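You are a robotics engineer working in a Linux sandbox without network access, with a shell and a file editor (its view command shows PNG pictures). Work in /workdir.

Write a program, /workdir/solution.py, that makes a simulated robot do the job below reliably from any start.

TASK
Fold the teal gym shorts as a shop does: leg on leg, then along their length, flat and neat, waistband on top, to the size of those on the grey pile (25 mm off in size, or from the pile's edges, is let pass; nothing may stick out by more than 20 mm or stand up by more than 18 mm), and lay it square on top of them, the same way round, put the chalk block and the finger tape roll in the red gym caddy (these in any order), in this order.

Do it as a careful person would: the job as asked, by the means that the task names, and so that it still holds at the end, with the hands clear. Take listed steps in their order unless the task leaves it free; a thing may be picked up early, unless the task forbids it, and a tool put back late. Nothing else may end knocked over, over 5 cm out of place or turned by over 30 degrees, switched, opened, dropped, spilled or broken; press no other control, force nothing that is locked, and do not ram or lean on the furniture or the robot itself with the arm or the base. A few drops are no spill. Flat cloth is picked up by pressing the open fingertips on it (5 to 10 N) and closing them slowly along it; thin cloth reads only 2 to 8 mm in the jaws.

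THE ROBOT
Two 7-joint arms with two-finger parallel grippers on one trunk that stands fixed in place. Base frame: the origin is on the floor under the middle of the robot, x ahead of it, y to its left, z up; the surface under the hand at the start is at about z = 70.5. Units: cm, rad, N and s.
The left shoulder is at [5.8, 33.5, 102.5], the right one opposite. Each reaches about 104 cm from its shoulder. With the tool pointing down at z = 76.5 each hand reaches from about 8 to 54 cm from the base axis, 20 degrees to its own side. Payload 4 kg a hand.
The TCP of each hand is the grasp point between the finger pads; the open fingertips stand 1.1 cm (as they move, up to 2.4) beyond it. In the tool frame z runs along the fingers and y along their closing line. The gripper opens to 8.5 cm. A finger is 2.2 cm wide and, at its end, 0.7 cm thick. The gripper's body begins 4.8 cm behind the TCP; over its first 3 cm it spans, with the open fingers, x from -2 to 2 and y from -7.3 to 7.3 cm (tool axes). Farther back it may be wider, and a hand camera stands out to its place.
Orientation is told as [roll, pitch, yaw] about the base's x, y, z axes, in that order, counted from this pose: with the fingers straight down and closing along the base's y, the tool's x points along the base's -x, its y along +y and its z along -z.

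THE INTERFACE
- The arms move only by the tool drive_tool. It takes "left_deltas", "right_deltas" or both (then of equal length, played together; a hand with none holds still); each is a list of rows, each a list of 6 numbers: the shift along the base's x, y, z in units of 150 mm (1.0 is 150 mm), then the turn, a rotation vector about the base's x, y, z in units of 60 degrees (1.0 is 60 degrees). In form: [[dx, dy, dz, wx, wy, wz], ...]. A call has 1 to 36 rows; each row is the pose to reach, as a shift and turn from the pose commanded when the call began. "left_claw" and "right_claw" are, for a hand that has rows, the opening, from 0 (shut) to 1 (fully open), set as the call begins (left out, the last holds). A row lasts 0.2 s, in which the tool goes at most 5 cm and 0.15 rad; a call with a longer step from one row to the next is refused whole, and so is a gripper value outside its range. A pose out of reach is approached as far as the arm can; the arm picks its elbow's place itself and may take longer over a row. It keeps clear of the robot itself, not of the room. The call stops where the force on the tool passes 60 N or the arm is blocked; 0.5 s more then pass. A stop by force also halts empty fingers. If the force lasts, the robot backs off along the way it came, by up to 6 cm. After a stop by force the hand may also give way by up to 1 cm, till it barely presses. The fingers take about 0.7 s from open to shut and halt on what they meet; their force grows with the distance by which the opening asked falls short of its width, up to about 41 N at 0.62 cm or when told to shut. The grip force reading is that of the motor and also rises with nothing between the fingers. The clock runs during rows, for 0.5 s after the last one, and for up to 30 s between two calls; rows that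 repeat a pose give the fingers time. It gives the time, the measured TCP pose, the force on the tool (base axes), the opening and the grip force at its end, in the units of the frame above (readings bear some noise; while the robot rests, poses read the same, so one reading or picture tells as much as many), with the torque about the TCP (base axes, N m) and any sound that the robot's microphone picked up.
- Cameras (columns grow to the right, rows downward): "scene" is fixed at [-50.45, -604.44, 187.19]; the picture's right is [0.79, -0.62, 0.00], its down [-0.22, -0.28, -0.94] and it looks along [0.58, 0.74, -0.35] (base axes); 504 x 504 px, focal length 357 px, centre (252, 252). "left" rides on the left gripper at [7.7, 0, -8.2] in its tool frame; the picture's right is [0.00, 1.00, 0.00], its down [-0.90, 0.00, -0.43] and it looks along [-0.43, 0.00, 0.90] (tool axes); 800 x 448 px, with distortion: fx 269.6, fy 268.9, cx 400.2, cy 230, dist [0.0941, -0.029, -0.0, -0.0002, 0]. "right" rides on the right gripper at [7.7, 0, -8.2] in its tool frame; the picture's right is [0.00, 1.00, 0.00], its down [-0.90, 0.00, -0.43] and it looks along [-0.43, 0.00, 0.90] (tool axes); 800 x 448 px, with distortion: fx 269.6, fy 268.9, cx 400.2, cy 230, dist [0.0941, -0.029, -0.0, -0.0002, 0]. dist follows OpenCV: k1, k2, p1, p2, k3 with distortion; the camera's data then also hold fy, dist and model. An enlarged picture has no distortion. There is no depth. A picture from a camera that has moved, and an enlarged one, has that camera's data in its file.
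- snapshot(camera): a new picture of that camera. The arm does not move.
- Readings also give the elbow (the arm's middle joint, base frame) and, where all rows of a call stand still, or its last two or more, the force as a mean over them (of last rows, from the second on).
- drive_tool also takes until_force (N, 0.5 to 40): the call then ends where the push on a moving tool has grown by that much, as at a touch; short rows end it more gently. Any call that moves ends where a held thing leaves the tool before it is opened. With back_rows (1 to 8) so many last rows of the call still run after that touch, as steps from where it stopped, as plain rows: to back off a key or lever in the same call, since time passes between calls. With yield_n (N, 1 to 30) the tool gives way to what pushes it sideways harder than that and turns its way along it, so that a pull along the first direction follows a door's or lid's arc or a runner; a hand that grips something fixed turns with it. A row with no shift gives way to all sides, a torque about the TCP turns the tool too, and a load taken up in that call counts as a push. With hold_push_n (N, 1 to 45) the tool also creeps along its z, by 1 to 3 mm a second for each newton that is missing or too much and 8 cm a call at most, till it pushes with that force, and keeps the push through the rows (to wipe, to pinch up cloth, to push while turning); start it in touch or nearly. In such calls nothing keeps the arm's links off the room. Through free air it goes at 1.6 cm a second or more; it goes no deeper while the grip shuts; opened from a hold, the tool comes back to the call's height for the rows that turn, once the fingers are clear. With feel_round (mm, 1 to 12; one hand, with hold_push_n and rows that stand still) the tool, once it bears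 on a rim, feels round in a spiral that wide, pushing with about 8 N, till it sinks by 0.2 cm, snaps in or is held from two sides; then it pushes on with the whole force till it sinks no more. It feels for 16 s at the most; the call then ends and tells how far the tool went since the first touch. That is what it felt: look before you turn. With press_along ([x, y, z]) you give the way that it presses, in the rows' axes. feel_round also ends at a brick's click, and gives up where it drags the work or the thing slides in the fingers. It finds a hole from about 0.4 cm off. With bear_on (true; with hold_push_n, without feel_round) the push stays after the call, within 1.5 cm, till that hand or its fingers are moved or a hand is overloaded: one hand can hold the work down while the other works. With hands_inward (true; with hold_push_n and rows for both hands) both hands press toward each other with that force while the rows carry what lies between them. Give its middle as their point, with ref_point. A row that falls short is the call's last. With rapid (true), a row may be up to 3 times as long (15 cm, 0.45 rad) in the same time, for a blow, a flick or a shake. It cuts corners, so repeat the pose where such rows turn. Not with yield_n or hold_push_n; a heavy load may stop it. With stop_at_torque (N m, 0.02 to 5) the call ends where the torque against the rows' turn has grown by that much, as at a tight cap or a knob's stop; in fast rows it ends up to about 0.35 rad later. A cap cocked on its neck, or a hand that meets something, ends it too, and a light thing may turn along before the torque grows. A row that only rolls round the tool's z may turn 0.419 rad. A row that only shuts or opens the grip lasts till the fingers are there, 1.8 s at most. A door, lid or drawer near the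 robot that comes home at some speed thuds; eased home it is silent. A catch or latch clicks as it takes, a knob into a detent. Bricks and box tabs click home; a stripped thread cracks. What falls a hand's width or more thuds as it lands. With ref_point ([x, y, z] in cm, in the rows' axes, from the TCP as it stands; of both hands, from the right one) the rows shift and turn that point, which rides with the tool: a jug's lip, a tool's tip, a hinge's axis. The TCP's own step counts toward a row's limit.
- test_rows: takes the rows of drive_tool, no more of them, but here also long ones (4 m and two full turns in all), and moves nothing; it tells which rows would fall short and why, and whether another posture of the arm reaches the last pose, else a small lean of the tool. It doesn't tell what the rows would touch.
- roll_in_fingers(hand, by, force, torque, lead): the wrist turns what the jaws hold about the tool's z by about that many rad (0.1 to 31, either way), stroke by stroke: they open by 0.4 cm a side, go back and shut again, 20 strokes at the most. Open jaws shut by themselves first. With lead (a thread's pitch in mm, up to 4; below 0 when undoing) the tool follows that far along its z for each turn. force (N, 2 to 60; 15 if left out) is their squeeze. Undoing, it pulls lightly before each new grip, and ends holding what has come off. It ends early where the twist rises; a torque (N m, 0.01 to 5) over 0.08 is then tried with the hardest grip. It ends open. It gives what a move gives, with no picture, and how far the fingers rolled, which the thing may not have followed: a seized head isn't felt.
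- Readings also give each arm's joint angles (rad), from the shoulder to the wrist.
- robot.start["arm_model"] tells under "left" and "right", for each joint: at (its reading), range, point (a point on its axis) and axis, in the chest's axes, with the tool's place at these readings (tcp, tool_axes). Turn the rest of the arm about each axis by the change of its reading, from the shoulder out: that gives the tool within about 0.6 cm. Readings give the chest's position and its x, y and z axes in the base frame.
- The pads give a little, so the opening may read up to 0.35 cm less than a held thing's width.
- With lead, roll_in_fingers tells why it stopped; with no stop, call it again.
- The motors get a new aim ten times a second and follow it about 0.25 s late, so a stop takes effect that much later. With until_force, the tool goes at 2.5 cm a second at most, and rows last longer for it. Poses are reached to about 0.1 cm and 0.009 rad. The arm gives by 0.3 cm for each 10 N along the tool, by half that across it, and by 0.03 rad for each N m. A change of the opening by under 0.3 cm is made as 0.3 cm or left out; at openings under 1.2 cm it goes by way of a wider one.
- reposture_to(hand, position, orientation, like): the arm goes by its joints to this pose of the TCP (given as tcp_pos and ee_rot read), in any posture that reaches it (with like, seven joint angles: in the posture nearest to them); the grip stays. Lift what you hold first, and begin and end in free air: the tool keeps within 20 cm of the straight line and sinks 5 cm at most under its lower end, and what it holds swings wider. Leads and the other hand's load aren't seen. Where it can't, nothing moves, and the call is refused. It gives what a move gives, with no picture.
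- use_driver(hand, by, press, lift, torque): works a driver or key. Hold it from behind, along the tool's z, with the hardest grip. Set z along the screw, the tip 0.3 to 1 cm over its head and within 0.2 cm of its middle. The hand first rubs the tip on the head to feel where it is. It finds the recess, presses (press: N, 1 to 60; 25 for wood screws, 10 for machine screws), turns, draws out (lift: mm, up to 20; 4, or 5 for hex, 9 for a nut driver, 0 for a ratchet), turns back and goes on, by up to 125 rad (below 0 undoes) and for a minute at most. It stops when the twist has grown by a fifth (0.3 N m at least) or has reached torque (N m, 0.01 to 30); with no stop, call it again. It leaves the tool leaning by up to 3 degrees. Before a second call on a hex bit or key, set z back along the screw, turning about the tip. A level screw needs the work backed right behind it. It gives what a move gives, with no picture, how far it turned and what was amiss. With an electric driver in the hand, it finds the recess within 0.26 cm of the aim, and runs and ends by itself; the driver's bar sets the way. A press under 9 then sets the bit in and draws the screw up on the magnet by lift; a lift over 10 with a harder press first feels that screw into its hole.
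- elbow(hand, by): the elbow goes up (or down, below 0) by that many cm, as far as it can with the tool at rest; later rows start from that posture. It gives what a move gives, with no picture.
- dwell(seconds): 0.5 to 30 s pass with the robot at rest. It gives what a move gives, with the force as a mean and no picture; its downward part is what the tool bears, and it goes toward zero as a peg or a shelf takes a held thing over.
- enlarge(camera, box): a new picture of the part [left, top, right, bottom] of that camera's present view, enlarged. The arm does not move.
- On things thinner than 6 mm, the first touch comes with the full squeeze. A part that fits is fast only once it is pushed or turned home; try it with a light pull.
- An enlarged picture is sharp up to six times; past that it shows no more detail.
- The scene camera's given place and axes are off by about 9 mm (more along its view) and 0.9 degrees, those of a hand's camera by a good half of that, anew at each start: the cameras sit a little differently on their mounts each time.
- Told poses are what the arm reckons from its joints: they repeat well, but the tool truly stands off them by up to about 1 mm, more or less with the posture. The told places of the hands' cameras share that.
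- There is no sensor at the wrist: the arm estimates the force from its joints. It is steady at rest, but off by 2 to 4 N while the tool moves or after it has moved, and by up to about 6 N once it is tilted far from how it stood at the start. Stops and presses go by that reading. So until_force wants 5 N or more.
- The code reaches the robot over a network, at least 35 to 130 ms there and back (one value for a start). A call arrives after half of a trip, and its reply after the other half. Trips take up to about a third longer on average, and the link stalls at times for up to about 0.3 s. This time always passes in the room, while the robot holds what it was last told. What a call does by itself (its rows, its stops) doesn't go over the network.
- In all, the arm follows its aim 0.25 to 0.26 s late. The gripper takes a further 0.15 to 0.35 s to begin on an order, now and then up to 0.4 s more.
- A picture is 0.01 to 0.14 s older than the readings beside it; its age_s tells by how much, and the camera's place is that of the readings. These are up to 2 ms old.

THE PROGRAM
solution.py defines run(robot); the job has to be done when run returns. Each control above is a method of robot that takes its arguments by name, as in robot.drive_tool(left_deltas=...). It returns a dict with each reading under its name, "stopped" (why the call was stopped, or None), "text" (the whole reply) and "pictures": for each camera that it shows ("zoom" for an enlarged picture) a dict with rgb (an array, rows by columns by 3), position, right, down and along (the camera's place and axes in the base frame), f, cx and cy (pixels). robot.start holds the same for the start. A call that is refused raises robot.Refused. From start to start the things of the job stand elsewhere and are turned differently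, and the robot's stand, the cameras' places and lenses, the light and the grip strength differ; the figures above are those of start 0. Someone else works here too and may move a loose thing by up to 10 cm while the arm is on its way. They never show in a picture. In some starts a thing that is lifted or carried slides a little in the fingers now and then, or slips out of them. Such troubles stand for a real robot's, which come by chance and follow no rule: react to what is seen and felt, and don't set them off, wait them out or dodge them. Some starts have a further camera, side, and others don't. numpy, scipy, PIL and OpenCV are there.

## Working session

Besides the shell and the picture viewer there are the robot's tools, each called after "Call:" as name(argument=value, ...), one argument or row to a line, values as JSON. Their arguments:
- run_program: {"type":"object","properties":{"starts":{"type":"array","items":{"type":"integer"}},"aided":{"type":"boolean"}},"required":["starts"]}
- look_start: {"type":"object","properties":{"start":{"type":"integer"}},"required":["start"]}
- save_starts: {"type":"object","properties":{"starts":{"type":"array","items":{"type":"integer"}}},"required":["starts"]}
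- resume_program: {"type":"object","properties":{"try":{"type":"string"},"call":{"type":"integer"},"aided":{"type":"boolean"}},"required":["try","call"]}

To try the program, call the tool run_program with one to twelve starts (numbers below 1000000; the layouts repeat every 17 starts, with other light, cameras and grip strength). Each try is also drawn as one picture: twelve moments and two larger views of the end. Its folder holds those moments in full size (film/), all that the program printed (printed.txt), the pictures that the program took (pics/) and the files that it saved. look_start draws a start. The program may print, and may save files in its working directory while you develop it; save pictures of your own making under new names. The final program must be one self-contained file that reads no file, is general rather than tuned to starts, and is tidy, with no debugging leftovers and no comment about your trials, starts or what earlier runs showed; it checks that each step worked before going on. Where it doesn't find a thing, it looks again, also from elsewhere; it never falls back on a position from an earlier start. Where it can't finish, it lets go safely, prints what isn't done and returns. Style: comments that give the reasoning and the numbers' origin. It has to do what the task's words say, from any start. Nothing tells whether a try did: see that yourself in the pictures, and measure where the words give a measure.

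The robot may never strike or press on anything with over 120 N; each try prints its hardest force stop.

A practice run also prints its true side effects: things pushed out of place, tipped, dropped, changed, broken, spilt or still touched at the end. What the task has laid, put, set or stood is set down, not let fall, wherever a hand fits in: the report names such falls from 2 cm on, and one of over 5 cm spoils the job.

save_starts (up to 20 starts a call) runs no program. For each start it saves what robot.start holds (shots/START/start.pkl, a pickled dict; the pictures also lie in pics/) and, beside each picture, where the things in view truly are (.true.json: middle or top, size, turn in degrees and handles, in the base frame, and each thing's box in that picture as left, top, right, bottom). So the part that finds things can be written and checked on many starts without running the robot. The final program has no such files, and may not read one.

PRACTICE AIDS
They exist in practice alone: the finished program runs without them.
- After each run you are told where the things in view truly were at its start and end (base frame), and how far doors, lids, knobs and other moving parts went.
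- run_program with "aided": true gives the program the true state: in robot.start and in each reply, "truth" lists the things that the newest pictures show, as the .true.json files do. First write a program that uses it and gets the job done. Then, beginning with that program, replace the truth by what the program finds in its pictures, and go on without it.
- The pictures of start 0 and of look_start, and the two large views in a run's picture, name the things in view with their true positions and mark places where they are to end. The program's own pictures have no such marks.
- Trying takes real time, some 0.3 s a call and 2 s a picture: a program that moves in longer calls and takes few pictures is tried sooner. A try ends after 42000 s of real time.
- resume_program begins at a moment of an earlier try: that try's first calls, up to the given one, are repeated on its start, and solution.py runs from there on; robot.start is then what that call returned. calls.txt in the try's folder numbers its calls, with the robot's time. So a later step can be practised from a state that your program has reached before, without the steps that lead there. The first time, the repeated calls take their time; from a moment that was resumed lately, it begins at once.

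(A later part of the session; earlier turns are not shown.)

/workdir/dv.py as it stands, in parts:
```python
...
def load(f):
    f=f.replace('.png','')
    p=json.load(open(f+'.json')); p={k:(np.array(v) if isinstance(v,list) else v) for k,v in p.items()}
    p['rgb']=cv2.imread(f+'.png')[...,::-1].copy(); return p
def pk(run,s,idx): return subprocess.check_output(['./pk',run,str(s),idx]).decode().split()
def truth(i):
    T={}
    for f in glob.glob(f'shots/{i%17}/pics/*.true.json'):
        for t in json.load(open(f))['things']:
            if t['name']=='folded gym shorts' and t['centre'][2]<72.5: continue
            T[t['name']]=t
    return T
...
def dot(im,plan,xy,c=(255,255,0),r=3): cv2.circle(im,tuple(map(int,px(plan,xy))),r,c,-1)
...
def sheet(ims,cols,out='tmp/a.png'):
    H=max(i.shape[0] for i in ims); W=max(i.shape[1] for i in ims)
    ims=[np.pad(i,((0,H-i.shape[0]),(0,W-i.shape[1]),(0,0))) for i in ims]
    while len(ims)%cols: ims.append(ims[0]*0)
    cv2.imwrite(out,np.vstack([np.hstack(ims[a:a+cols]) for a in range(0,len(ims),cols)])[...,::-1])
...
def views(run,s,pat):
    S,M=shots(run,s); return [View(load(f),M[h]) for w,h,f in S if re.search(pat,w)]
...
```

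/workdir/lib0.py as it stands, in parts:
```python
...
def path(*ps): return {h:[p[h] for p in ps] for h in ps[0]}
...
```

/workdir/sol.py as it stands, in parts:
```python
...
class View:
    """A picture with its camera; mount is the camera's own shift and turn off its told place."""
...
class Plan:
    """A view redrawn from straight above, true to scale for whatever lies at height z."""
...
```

View /workdir/tmp/a.png

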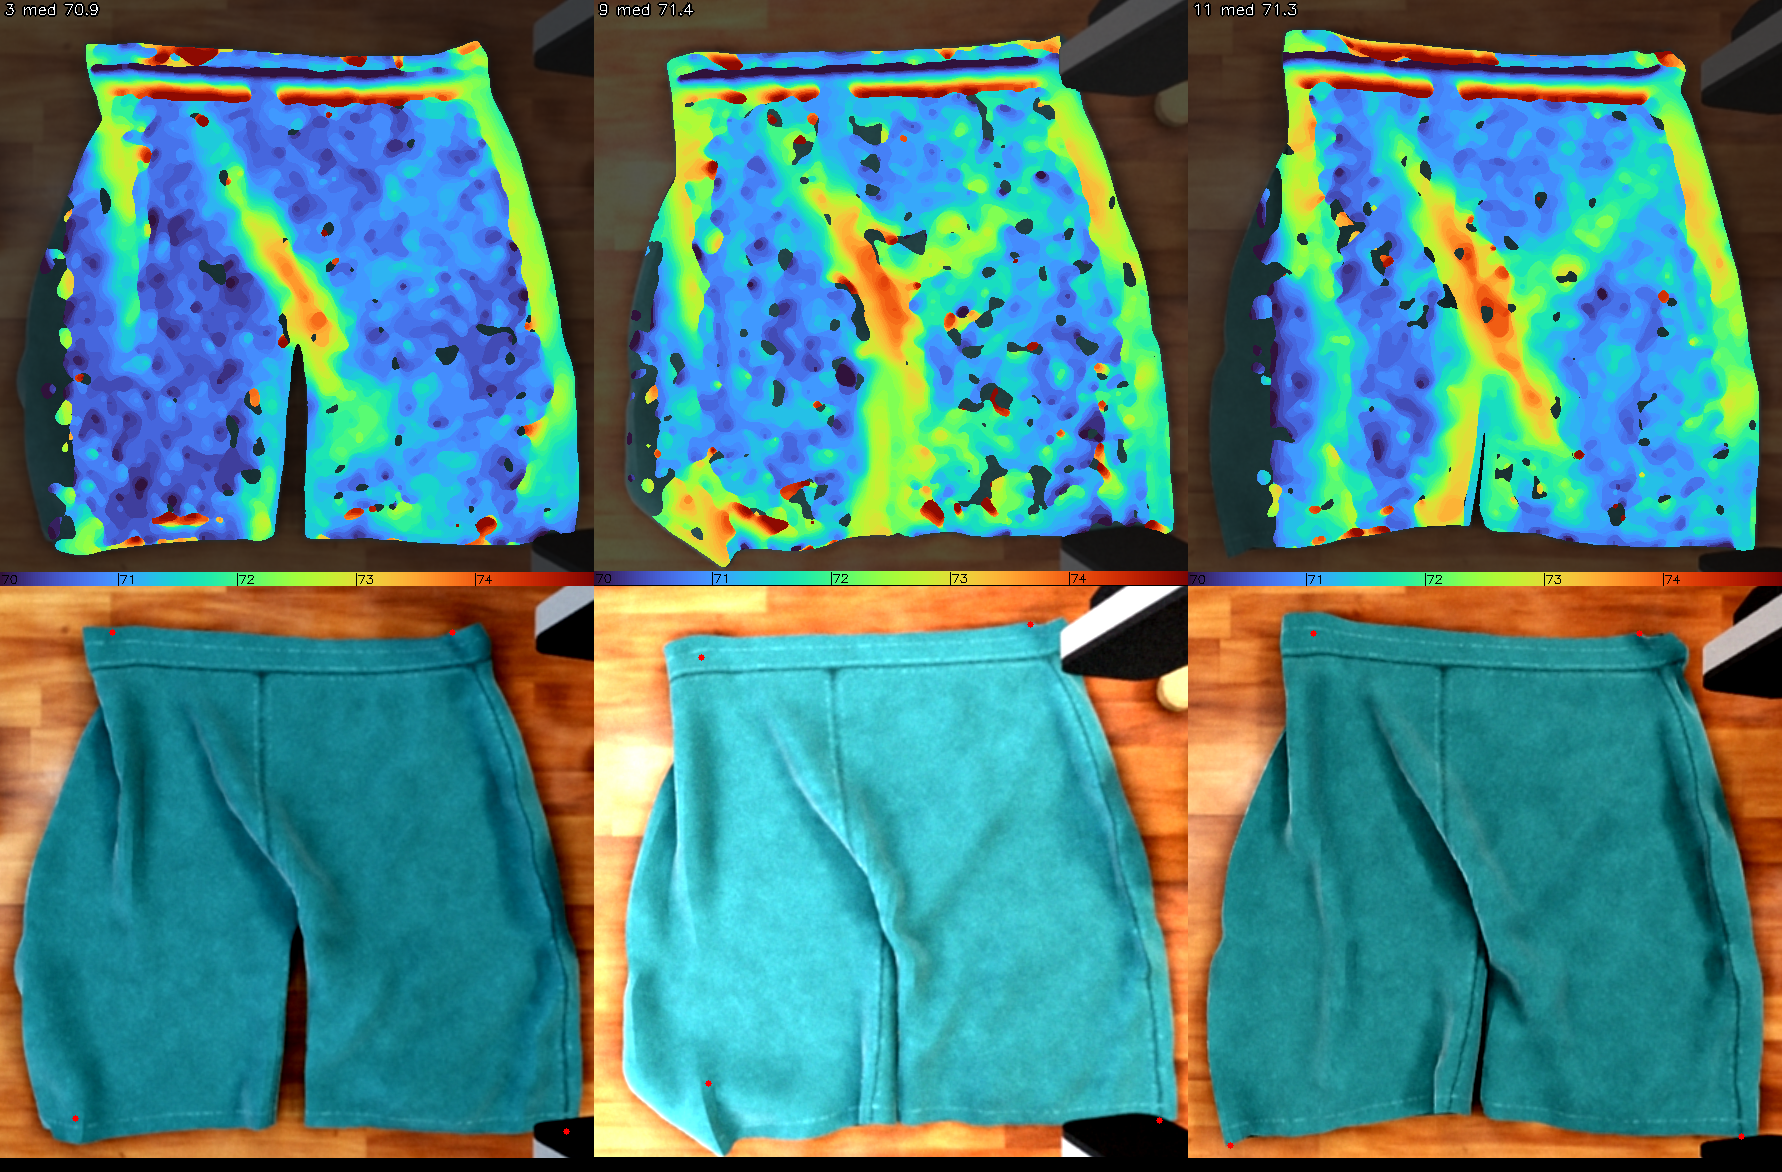

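```bash
cd /workdir && for f in e2 e3 e4; do echo "## $f"; cut -c1-190 $f.py | head -22; done; cat > tmp/c.py <<'E'
import sys; sys.path.insert(0,'.')
from dv import *
ims=[]
v=View(load(pk('009',1,'4')[0]),np.zeros(6)); A=np.array(truth(1)['teal gym shorts']['own_corners'][3])
v=views('011',2,'lift_by')[-1]; A=np.array(truth(2)['teal gym shorts']['own_corners'][3])
P=Plan(v,71.5,(A[0]-6,A[0]+12,A[1]-9,A[1]+19),30); im=np.clip((P.rgb.astype(float)-30)*1.4,0,255).astype(np.uint8); dot(im,P,A,(255,0,0)); ims.append(im)
ims.append(cv2.resize(load(pk('009',1,'9')[0])['rgb'][100:448,250:700],None,fx=1.55,fy=1.55))
sheet(ims,2)
E
python3 tmp/c.py
```

```text
## e2
def run(robot):
    b=Bot(robot)
    print(b.cmd)
    T=b.truth(); c=np.array(T['own_corners'][3])
    # left as a side viewer, right takes the corner
    g=c+[0.5,-0.3,0]
    b.go(right=[pose([g[0],g[1],95],-0.3),pose([g[0]-3,g[1],88],0)], left=[pose([40,30,100],1.0),pose([35,20,95],1.57)],claw={'right':0.5})
    b.snap('right')
    b.go(right=[pose([g[0]-3,g[1],80],0),pose([g[0]-1,g[1],73.5],0)]); b.snap('right'); b.tell('above')
    b.go(right=b.by('right',dz=-3),step=0.5,kw=dict(until_force=6)); b.tell('touch')
    print(b.grip(rows=6,right=0,kw=dict(hold_push_n=7))['text']); b.tell('shut'); b.snap('right')
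    b.go(right=b.by('right',dz=15),left=pose([35,25,95],4.0,(0.3,-0.5))); b.tell('up'); b.snap('right'); b.snap('left')
    b.go(right=pose([45,-15,135],0,(1.0,0)),left=pose([42,25,100],4.71,(0,-1.1))); b.snap('left');b.tell('up')
    print(b.last['text'])
## e3
def run(robot):
    b=Bot(robot)
    b.snap('left'); b.tell()
    T=b.truth(); c=np.array(T['own_corners'][2])
    b.go(left=pose(c+[0,12,4],4.71,(0,-1.3)),claw={'left':0.8}); b.snap('left'); b.tell()
    c=np.array(b.truth()['own_corners'][2])
    b.go(left=pose(c+[0,0.3,1.5],4.71,(0,-1.3)),step=2); b.snap('left'); b.tell()
    b.grip(rows=5,left=0); b.snap('left'); b.tell()
    b.go(left=pose([55,6,128],4.71,(0.6,-0.5)),right=pose([55,-28,128],-1.57,(0.6,0.5))); b.snap('left'); b.tell()
    b.go(left=pose([72,6,122],4.71,(0.7,-0.3)),right=pose([72,-29,122],-1.57,(0.7,0.3))); b.snap('left'); b.tell()
    b.go(left=[pose([72,6,116],4.71,(0.7,-0.3)),pose([30,6,76],4.71,(0.3,-0.2)),pose([25,6,74],4.71,(0.3,-0.2))],
         right=[pose([72,-29,116],-1.57,(0.7,0.3)),pose([30,-29,76],-1.57,(0.3,0.2)),pose([25,-29,74],-1.57,(0.3,0.2))],step=3); b.snap('left'); b.tell()
    b.grip(rows=3,left=0.6,right=0.6)
    b.go(left=[b.by('left',dz=10),pose([40,35,110],3.14)],right=[b.by('right',dz=10),pose([48,-12,112],0,(-0.2,0))]); b.snap('right'); b.tell()
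## e4
def run(robot):
    t=time.time()
    b=Bot(robot); print(b.cmd)
    b.go(left=pose([42,45,105],3.14),right=pose([48,-14,108],-PI))
    overview(b); print(b.last['text'])
    z=robot.enlarge(camera='right',box=[230,40,570,330]); print(z['pictures']['zoom']['rgb'].shape)
    b.go(right=pose([55,-30,95],-PI))
    pinch(b,'right',(70,-31.5),-PI,w=6)
    b.snap('right')
    b.go(right=b.by('right',dz=13,dy=-3,dx=-2)); b.snap('right'); b.tell('lift')
    b.go(right=b.by('right',dz=-12,dy=-5,dx=2),step=2); b.snap('right'); b.tell('down')
    b.grip(rows=2,right=0.6)
    b.go(right=b.by('right',dz=15))
    overview(b); b.tell('end')
    z=robot.enlarge(camera='right',box=[230,40,570,330])
    print(time.time()-t)
```

View /workdir/tmp/a.png

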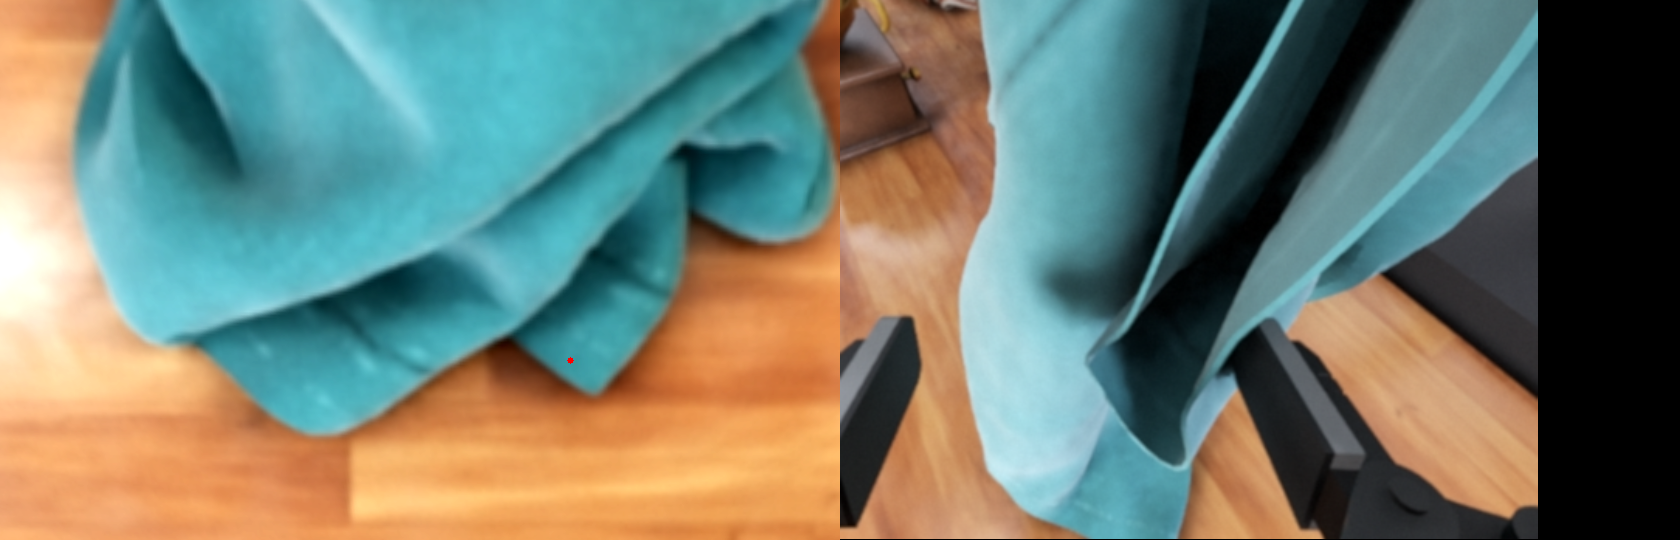

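```bash
cd /workdir; ls; cat src/p1_core.py
```

```text
__pycache__
dv.py
e1.py
e2.py
e3.py
e4.py
e5.py
e6.py
e7.py
fake.py
keys.py
lib0.py
log.txt
mk.sh
mont.py
pics
pk
runs
shots
sol.py
solution.py
src
start0
t1.py
tmp
vt.py
x1.py
x2.py
"""Fold the teal shorts onto the grey pile, then put the chalk and the tape in the caddy.

The heap is lifted by one corner of its waist, the other hand takes the second corner in the air, and
the shorts are drawn out flat on the table. Lifted by their middle line they fall leg on leg; lifted
again across their length they fall in two and are laid on the pile, waistband on top.

Units: cm, rad, N. A pose is [x, y, z, yaw, lean_x, lean_y], where the lean is the angle by which the
fingers point away from straight down. At yaw 0 the jaws close along y and the camera faces away from
the robot.
"""
import itertools

import cv2
import numpy as np
from scipy import ndimage
from scipy.optimize import least_squares
from scipy.spatial.transform import Rotation

PI = np.pi
HANDS = ("left", "right")
SIDE = {"left": 1, "right": -1}
SHOULDER = {hand: np.array([5.8, 33.5 * SIDE[hand], 102.5]) for hand in HANDS}
TABLE = 70.5
PILE_TOP = TABLE + 3.6              # the tray's floor and two folded shorts
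CADDY_FLOOR, CADDY_RIM = TABLE + 0.4, TABLE + 4.5
CADDY_SIZE = np.array([11.0, 17.0])
CHALK_HEIGHT, TAPE_HEIGHT = 3.0, 2.5
THING_WIDTH = 5.0                   # of the chalk and of the tape roll
WAIST = 35.3                        # the waistband laid flat, from the fingertips on
LEG_PINCH = 34.0                    # below the waist: the crotch is at 28, the hems at 46
SLACK = 0.8
FOLD_PINCH = 8.5
FOLD_LINE = 26.3
FOLD_SKEW = 0.6
NOSE = 2.4
IRON = 0
OPEN = 8.5                          # the jaws' widest opening
WRIST = 31.0                        # from the TCP back to the wrist, by the arm model
REACH = (33.0, 69.0)                # shoulder to wrist, with the elbow neither shut nor straight
WORK_AREA = (10, 100, -60, 80)      # x from, x to, y from, y to: all that the hands can reach


class Failed(Exception):
    """A step could not be done."""


# ---------------------------------------------------------------------------------------- geometry

def unit(angle):
    return np.array([np.cos(angle), np.sin(angle)])


def bearing(vector):
    return np.arctan2(vector[1], vector[0])


def length(vector):
    return np.linalg.norm(vector, axis=-1)


def nearest_turn(angle, wanted, period):
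    """The angle plus whole periods that lies nearest to the wanted one."""
    return angle + period * np.round((wanted - angle) / period)


def rotation(pose):
    return Rotation.from_rotvec([pose[5], -pose[4], 0]) * Rotation.from_rotvec([0, 0, pose[3]])


def finger_axis(lean):
    angle = length(lean)
    return np.array([*(np.asarray(lean) * np.sinc(angle / PI)), -np.cos(angle)])


def least_lean(hand, point, along=None):
    """The smallest lean, along the given line or the arm's own, that brings a point into easy reach."""
    point = np.asarray(point, float)
    along = (point - SHOULDER[hand])[:2] if along is None else np.asarray(along, float)
    along = along / length(along)

    def cost(angle):
        span = length(point - WRIST * finger_axis(along * angle) - SHOULDER[hand])
        return max(REACH[0] - span, span - REACH[1], 0) + abs(angle)

    return along * min(np.arange(-40, 41) * 0.02, key=cost)


def tcp_pose(hand, point, yaw, lean=None):
    lean = least_lean(hand, point) if lean is None else lean
    return np.array([*point, yaw, *lean], float)


def tip_length(opening):
    """How far the fingertips stand beyond the TCP: 2.4 shut, 1.1 open, on the arc of their linkage."""
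    return 2.4 - 1.3 * (opening / OPEN) ** 3


def tip_pose(hand, point, yaw, lean=None, opening=0.0):
    """The pose that puts the middle between the fingertips at the point."""
    point = np.asarray(point, float)
    lean = least_lean(hand, point + [0, 0, tip_length(opening)]) if lean is None else lean
    return tcp_pose(hand, point - finger_axis(lean) * tip_length(opening), yaw, lean)


def shifted(pose, dx=0.0, dy=0.0, dz=0.0):
    return pose + [dx, dy, dz, 0, 0, 0]


class View:
    """A picture with its camera; mount is the camera's own shift and turn off its told place."""

    def __init__(self, picture, mount):
        self.picture = picture
        self.rgb = np.ascontiguousarray(picture["rgb"])
        told = np.array([picture["right"], picture["down"], picture["along"]], float).T
        self.axes = told @ Rotation.from_rotvec(mount[3:]).as_matrix()
        self.place = np.asarray(picture["position"], float) + told @ mount[:3]
        self.focal = np.array([picture["f"], picture.get("fy", picture["f"])])
        self.centre = np.array([picture["cx"], picture["cy"]])
        dist = picture.get("dist")
        self.k1, self.k2 = (0.0, 0.0) if dist is None else dist[:2]

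    def spread(self, flat):
        """The lens's radial factor; its tangential part is under a tenth of a pixel."""
        r2 = np.minimum((flat ** 2).sum(-1, keepdims=True), 3.2)
        return 1 + self.k1 * r2 + self.k2 * r2 ** 2

    def pixels(self, points):
        local = (np.asarray(points, float) - self.place) @ self.axes
        flat = local[..., :2] / np.maximum(local[..., 2:], 1e-3)
        return np.clip(self.centre + self.focal * flat * self.spread(flat), -1e4, 1e4)

    def rays(self, pixels):
        flat = bent = (np.asarray(pixels, float) - self.centre) / self.focal
        for _ in range(6):
            flat = bent / self.spread(flat)
        return np.concatenate([flat, np.ones_like(flat[..., :1])], -1) @ self.axes.T

    def on_level(self, pixels, z):
        rays = self.rays(pixels)
        return self.place[:2] + rays[..., :2] * (z - self.place[2]) / rays[..., 2:]


class Plan:
    """A view redrawn from straight above, true to scale for whatever lies at height z."""

    def __init__(self, view, z, area=WORK_AREA, scale=5):
        self.view, self.z, self.scale = view, z, scale
        self.corner = np.array([area[1], area[3]], float)
        rows, cols = int((area[1] - area[0]) * scale), int((area[3] - area[2]) * scale)
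        self.xy = self.place(np.dstack(np.meshgrid(np.arange(cols), np.arange(rows))))
        source = view.pixels(np.dstack([self.xy, np.full((rows, cols), z)])).astype(np.float32)
        self.rgb = cv2.remap(view.rgb, source, None, cv2.INTER_LINEAR)
        self.seen = ((source >= 0) & (source <= np.array(view.rgb.shape[1::-1]) - 1)).all(-1)

    def place(self, pixels):
        return self.corner - np.asarray(pixels, float)[..., ::-1] / self.scale

    def covers(self, mask, xy):
        cell = np.round((self.corner - xy) * self.scale).astype(int)
        cell = np.clip(cell, 0, np.array(mask.shape) - 1)
        return mask[cell[..., 0], cell[..., 1]]

    def outlines(self, mask):
        """(area, outline) of each patch of the mask, the largest first."""
        found = cv2.findContours(mask.astype(np.uint8), cv2.RETR_EXTERNAL, cv2.CHAIN_APPROX_NONE)[0]
        patches = [(cv2.contourArea(c) / self.scale ** 2, self.place(c[:, 0])) for c in found]
        return sorted(patches, key=lambda patch: -patch[0])


def around(xy, reach):
    return xy[0] - reach, xy[0] + reach, xy[1] - reach, xy[1] + reach


class Box:
    """A rectangle on the table; `ahead` is its axis that lies nearest to +x, `left` the other one."""

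    def __init__(self, points, turn=None):
        self.points = points = np.asarray(points, np.float32)
        if turn is None:
            turn = nearest_turn(np.radians(cv2.minAreaRect(points)[2]), 0, PI / 2)
        self.turn, self.ahead, self.left = turn, unit(turn), unit(turn + PI / 2)
        axes = np.array([self.ahead, self.left])
        low, high = (points @ axes.T).min(0), (points @ axes.T).max(0)
        self.centre, self.size = (low + high) / 2 @ axes, high - low

    def at(self, ahead, left):
        return self.centre + self.ahead * ahead + self.left * left

    def offset(self, xy):
        """(ahead, left) of a point from the centre."""
        return (xy - self.centre) @ np.array([self.ahead, self.left]).T

    def top_face(self, size, view):
        """Trims a solid's silhouette to its top: the walls show only on the sides that face the camera."""
        towards = self.offset(view.place[:2])
        excess = np.maximum(self.size - size, 0) * np.sign(towards) * (np.abs(towards) > self.size / 2)
        self.centre = self.at(*(-excess / 2))
        return self


# -------------------------------------------------------------------------------------------- arms

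class Arms:
    """Moves both hands through poses and keeps their latest readings."""

    def __init__(self, robot):
        self.robot = robot
        self.readings = dict(robot.start)
        self.mount = {hand: np.zeros(6) for hand in HANDS}
        # The last joint tells which whole turn of the yaw the wrist is wound to.
        self.pose = {hand: self.read_pose(hand, SIDE[hand] * (PI - self.joints(hand)[6])) for hand in HANDS}

    def joints(self, hand):
        return self.readings[hand + "_joint angles"]

    def opening(self, hand):
        return self.readings[hand + "_grip_width"]

    def tips(self, hand):
        pose = self.pose[hand]
        return pose[:3] + finger_axis(pose[4:]) * tip_length(self.opening(hand))

    def read_pose(self, hand, about_yaw):
        turn = Rotation.from_euler("xyz", self.readings[hand + "_ee_rot"])
        axis = turn.apply([0, 0, -1])
        lean = unit(bearing(axis)) * np.arctan2(length(axis[:2]), -axis[2])
        yaw = (rotation([0, 0, 0, 0, *lean]).inv() * turn).as_rotvec()[2]
        return np.array([*self.readings[hand + "_tcp_pos"], nearest_turn(yaw, about_yaw, 2 * PI), *lean])

    def play(self, paths, jaws, **options):
        """Drives the rows, 36 to a call. Returns why they were stopped, or None."""
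        for first in range(0, len(next(iter(paths.values()))), 36):
            call = {hand + "_claw": float(np.clip(width / OPEN, 0, 1)) for hand, width in jaws.items()}
            rows = {hand: path[first:first + 36] for hand, path in paths.items()}
            for hand, poses in rows.items():
                now = self.pose[hand]
                back = rotation(now).inv()
                call[hand + "_deltas"] = [
                    np.r_[(pose - now)[:3] / 15, (rotation(pose) * back).as_rotvec() / (PI / 3)].tolist()
                    for pose in poses]
            reply = self.robot.drive_tool(**call, **options)
            self.readings.update(reply)
            for hand, poses in rows.items():
                self.pose[hand] = self.read_pose(hand, (self.pose[hand][3] + poses[-1][3]) / 2)
            if reply["stopped"]:
                return reply["stopped"]
            if any(length((self.pose[hand] - poses[-1])[:3]) > 6 for hand, poses in rows.items()):
                return None if "hold_push_n" in options else "out of reach"
            jaws = {}
        return None

    def move(self, *waypoints, step=4.5, rest=0, jaws=None, **options):
        """Goes in straight lines through the waypoints, each a dict of poses by hand."""
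        at = {hand: self.pose[hand] for point in waypoints for hand in point}
        paths = {hand: [] for hand in at}
        for point in waypoints:
            ways = {hand: point.get(hand, at[hand]) - at[hand] for hand in at}
            # A row may go 5 cm and turn 0.15 rad.
            rows = max(max(length(way[:3]) / step, (abs(way[3]) + length(way[4:])) / 0.14, 1)
                       for way in ways.values())
            rows = int(np.ceil(rows))
            for hand, way in ways.items():
                paths[hand] += [at[hand] + way * (row + 1) / rows for row in range(rows)]
                at[hand] = paths[hand][-1]
        return self.play({hand: path + path[-1:] * rest for hand, path in paths.items()}, jaws or {}, **options)

    def go(self, *waypoints, **options):
        """A move through free air, which has to arrive."""
        stopped = self.move(*waypoints, **options)
        if stopped:
            raise Failed("an arm was stopped on its way (%s)" % stopped)

    def raised(self, dz, hands=HANDS):
        return {hand: shifted(self.pose[hand], dz=dz) for hand in hands}

    def set_jaws(self, jaws, rows=1, **options):
        self.play({hand: [self.pose[hand]] * rows for hand in jaws}, jaws, **options)

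    def unwind(self, hand):
        """Takes an arm whose joints have wandered back to its plain elbow-up posture."""
        joints, pose = self.joints(hand), self.pose[hand]
        if abs(joints[0]) < 1.7 and abs(joints[2]) < 1.5 and joints[1] > -0.2:
            return
        outward = bearing(pose[:3] - SHOULDER[hand])
        last = nearest_turn(PI + SIDE[hand] * (outward - pose[3]), 0, 2 * PI)
        plain = [-SIDE[hand] * outward, 0.45, 0, 1.5, 0, 1.2, np.clip(last, -3, 3)]
        try:
            self.readings.update(self.robot.reposture_to(
                hand=hand, position=self.readings[hand + "_tcp_pos"],
                orientation=self.readings[hand + "_ee_rot"], like=[float(angle) for angle in plain]))
        except self.robot.Refused:
            return
        self.pose[hand] = self.read_pose(hand, pose[3])

    def look(self, hand):
        return View(self.robot.snapshot(camera=hand)["pictures"][hand], self.mount[hand])

    def look_closer(self, hand, view, area, z):
        """An enlarged picture of that part of the table in the hand's present view."""
        pixels = view.pixels([[x, y, z] for x in area[:2] for y in area[2:]])
        size = np.array(view.rgb.shape[1::-1])
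        low = np.clip(pixels.min(0), 0, size - 40)
        high = np.clip(pixels.max(0), low + 39, size - 1)
        reply = self.robot.enlarge(camera=hand, box=[int(edge) for edge in (*low, *high)])
        return View(reply["pictures"]["zoom"], self.mount[hand])
```

```bash
cd /workdir; cat src/p2_see.py
```

```text
# ------------------------------------------------------------------------------------------ seeing

def channels(rgb, blur=0.8):
    return np.moveaxis(cv2.GaussianBlur(rgb.astype(np.float32), (0, 0), blur), -1, 0)


def hue_and_saturation(rgb):
    """Hue in degrees from -180 to 180, with red at 0, and saturation from 0 to 1."""
    hsv = cv2.cvtColor(cv2.GaussianBlur(rgb.astype(np.float32), (0, 0), 0.8), cv2.COLOR_RGB2HSV)
    return (hsv[..., 0] + 180) % 360 - 180, hsv[..., 1]


def is_wood(rgb):
    hue, saturation = hue_and_saturation(rgb)
    return (hue > 10) & (hue < 50) & (saturation > 0.25)


def is_teal(rgb):
    """Green and blue both well over red, which holds from the lit faces down into the folds."""
    red, green, blue = channels(rgb)
    return (green > 1.15 * red + 6) & (blue > 1.1 * red + 4) & (green > 0.78 * blue)


def grain_matches(one, other, half=18, search=22):
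    """Pixels in two plans' views that show the same spots of the table's grain."""
    greys = []
    for plan in (one, other):
        grey = np.log(plan.rgb.astype(np.float32).sum(-1) + 30)
        greys.append(cv2.GaussianBlur(grey, (0, 0), 1.0) - cv2.GaussianBlur(grey, (0, 0), 6.0))
    wide = half + search
    bare = ndimage.uniform_filter((is_wood(one.rgb) & is_wood(other.rgb)).astype(np.float32), 2 * wide) > 0.97
    found = []
    for row, col in itertools.product(*(range(wide, size - wide, half) for size in bare.shape)):
        if not bare[row, col]:
            continue
        score = cv2.matchTemplate(greys[1][row - wide:row + wide + 1, col - wide:col + wide + 1],
                                  greys[0][row - half:row + half + 1, col - half:col + half + 1],
                                  cv2.TM_CCOEFF_NORMED)
        _, best, _, (u, v) = cv2.minMaxLoc(score)
        if best < 0.65 or not (0 < u < 2 * search and 0 < v < 2 * search):
            continue
        before, after = score[[v, v - 1], [u - 1, u]], score[[v, v + 1], [u + 1, u]]
        peak = np.array([u, v]) - search + (after - before) / (2 * (2 * best - before - after) + 1e-6)
        found.append([[col, row], [col, row] + peak])
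    found = np.reshape(found, (-1, 2, 2))
    return [plan.view.pixels(np.c_[plan.place(found[:, k]), np.full(len(found), TABLE)])
            for k, plan in enumerate((one, other))]


def camera_mount(views):
    """The shift and turn of a hand camera that make its views agree on where the table's grain lies."""
    plans = [Plan(view, TABLE) for view in views]
    pairs = [(one.view.picture, other.view.picture, *grain_matches(one, other))
             for one, other in itertools.combinations(plans, 2)]
    likely = np.array([0.4] * 3 + [0.008] * 3)      # the mounts are told to about 5 mm and half a degree

    def misfit(guess):
        mount = guess * likely
        gaps = [View(one, mount).on_level(here, TABLE) - View(other, mount).on_level(there, TABLE)
                for one, other, here, there in pairs]
        return np.r_[np.concatenate(gaps).ravel() / 0.15, guess]     # a match is good to about 1.5 mm

    return least_squares(misfit, np.zeros(6), loss="soft_l1").x * likely


def steadiest(boxes):
    """Of one thing's boxes, found at rising thresholds, the one that changes least with the threshold."""
    if len(boxes) < 3:
        return None
    change = [length(after.size - before.size) for before, after in zip(boxes, boxes[2:])]
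    return boxes[1 + int(np.argmin(change))]


def find_pile(view):
    """The grey pile: a patch of a folded garment's size that is bluer than the tray, in light or shade."""
    plan = Plan(view, PILE_TOP - 0.5)
    red, green, blue = channels(plan.rgb, 1.2)
    blueness = (blue + 5) / (red + 5) * (green < 1.25 * red)
    boxes = []
    for limit in np.arange(0.8, 1.35, 0.01):
        for area, outline in plan.outlines(ndimage.binary_opening(blueness > limit, iterations=3)):
            box = Box(outline)
            if 450 < area < 900 and 23 < box.size.min() and box.size.max() < 32.5 and area > 0.75 * box.size.prod():
                boxes.append(box)
                break
    return steadiest(boxes)


def find_caddy(view):
    """The rim of the caddy: a red rectangle, of which a hand may hide a part."""
    plan = Plan(view, CADDY_RIM)
    hue, saturation = hue_and_saturation(plan.rgb)
    boxes = []
    for limit in range(-2, 16):
        mask = ndimage.binary_opening((hue > -25) & (hue < limit) & (saturation > 0.3), iterations=2)
        for area, outline in plan.outlines(mask):
            box = Box(outline)
            size = CADDY_SIZE if box.size[0] < box.size[1] else CADDY_SIZE[::-1]
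            if area > 0.5 * box.size.prod() and (box.size > size - 1).all() and (box.size < size + 3.5).all():
                boxes.append(box.top_face(size, view))
                break
    return steadiest(boxes)


def find_chalk(view, area):
    """The top of the chalk: a white square with a crisp edge, which glare on the table lacks."""
    plan = Plan(view, TABLE + CHALK_HEIGHT, area, scale=10)
    whiteness = channels(plan.rgb).min(0)
    boxes = []
    for limit in range(110, 252, 5):
        for patch, outline in plan.outlines(ndimage.binary_opening(whiteness > limit, iterations=3)):
            box = Box(outline)
            if box.size.min() > 4.2 and box.size.max() < 7.2 and patch > 0.85 * box.size.prod():
                boxes.append(box.top_face(THING_WIDTH, view))
                break
    return steadiest(boxes)


def is_blue(rgb):
    red, green, blue = channels(rgb)
    return (blue > 1.35 * red + 8) & (blue > 1.2 * green)


def find_tape(view, area):
    """The top of the tape roll: a blue disc."""
    plan = Plan(view, TABLE + TAPE_HEIGHT, area, scale=10)
    for patch, outline in plan.outlines(ndimage.binary_closing(is_blue(plan.rgb), iterations=2)):
        box = Box(outline, 0.0)
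        if box.size.min() > 4.2 and box.size.max() < 7.5 and patch > 0.6 * box.size.prod():
            return box.top_face(THING_WIDTH, view)
    return None


class Cloth:
    """The teal shorts' silhouette, as if it lay at height z."""

    def __init__(self, view, z, area=WORK_AREA, scale=5):
        self.plan = Plan(view, z, area, scale)
        labels, count = ndimage.label(is_teal(self.plan.rgb))
        if not count:
            raise Failed("the teal shorts are not in sight")
        self.mask = ndimage.binary_fill_holes(labels == 1 + np.argmax(np.bincount(labels.ravel())[1:]))
        self.area, self.outline = self.plan.outlines(self.mask)[0]
        self.points = self.plan.xy[self.mask]
        self.centre = self.points.mean(0)
        self.cut_off = (ndimage.binary_dilation(self.mask, iterations=2) & ~self.plan.seen).any()

    def covers(self, xy):
        return self.plan.covers(self.mask, xy)

    def corners(self, radius=2.0):
        """(openness, tip, inward direction) of the outline's corners; a right angle has openness 0.25."""
        size = int(radius * self.plan.scale)
        disc = np.argwhere(length(np.moveaxis(np.mgrid[-size:size + 1, -size:size + 1], 0, -1)) <= size) - size
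        disc = disc / self.plan.scale
        covered = self.covers(self.outline[:, None] + disc)
        openness = covered.mean(1)
        sharpest = openness <= ndimage.minimum_filter1d(openness, 2 * size + 1, mode="wrap")
        found = []
        for k in sorted(np.flatnonzero(sharpest & (openness < 0.42)), key=lambda k: openness[k]):
            if all(length(self.outline[k] - tip) > radius for _, tip, _ in found):
                found.append((openness[k], self.outline[k], unit(bearing(disc[covered[k]].mean(0)))))
        return found

    def span(self, origin, along, reach=40):
        """How far the silhouette runs along a line through the origin: (from, to), or None if it misses."""
        steps = np.arange(-reach, reach, 0.1)
        steps = steps[self.covers(origin + steps[:, None] * along)]
        return (steps[0], steps[-1]) if len(steps) else None


def hanging_corner(view, tips):
    """The free corner of a waist that hangs from the fingertips: (place, bearing from them), or None.

    The stiff waistband stands out from the hanging cloth like a fin, on the side of the jaws' camera,
    so from above its end is the farthest point of the silhouette there. It hangs a waist's width
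    from the fingers, which gives its height.
    """
    z = tips[2] - np.sqrt(WAIST ** 2 - 10 ** 2)
    points = Cloth(view, z, around(tips, 22), scale=8).points - tips[:2]
    points = points[points[:, 1] > 0.5 * np.abs(points[:, 0])]
    if not len(points) or not 5 < length(points).max() < 19:
        return None
    loop = points[length(points) > length(points).max() - 3]
    box = Box(loop, bearing(loop.mean(0)))
    end = box.at(box.size[0] / 2 - 0.5, 0)
    return np.array([*(tips[:2] + end), tips[2] - np.sqrt(WAIST ** 2 - end @ end)]), bearing(end)


class Spread:
    """Measures of the shorts where they lie open, with the waist away from the robot."""

    def __init__(self, cloth):
        self.cloth = cloth
        # The sides flare by about 15 degrees, so the waist's corners stand out most along these diagonals.
        self.corners = {hand: cloth.outline[np.argmax(cloth.outline @ [1, 0.75 * SIDE[hand]])] for hand in HANDS}
        across = self.corners["left"] - self.corners["right"]
        self.width = length(across)
        self.turn = bearing(across) - PI / 2
        self.ahead, self.left = unit(self.turn), unit(self.turn + PI / 2)
        middle = self.corners["right"] + across / 2
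        self.waist = middle + self.ahead * (cloth.span(middle, self.ahead) or (0, 0))[1]
        self.length = -((cloth.outline - self.waist) @ self.ahead).min()

    def inseams(self):
        """(place, gap) where one pinch takes the inner edges of both legs, well below the crotch."""
        for below in np.arange(LEG_PINCH, 24, -0.5):
            origin = self.waist - self.ahead * below
            middle = origin + self.left * np.mean(self.cloth.span(origin, self.left) or 0)
            line = middle + np.arange(-9, 9, 0.1)[:, None] * self.left
            bare = line[~self.cloth.covers(line)]
            if len(bare) <= 35:
                return (bare.mean(0) if len(bare) else middle), len(bare) * 0.1
        return None


class Halved:
    """Measures of the shorts where they lie leg on leg, with the fold on the left."""

    def __init__(self, cloth):
        self.cloth = cloth
        rows = cloth.outline[:, 0].max() - np.arange(4, 30)
        edge = [(cloth.span(np.array([x, cloth.centre[1]]), unit(PI / 2)) or (0, 0))[1] for x in rows]
        slope, y0 = np.polyfit(rows, cloth.centre[1] + np.array(edge), 1)
        self.box = Box(cloth.outline, np.arctan(slope))
        self.turn, self.ahead, self.left = self.box.turn, self.box.ahead, self.box.left
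        on_fold = np.array([rows[0], y0 + slope * rows[0]])
        self.origin = on_fold + self.ahead * np.percentile((cloth.outline - on_fold) @ self.ahead, 98)

    def at(self, below, inward):
        """The point so far below the waist's edge and so far in from the fold."""
        return self.origin - self.ahead * below - self.left * inward
```

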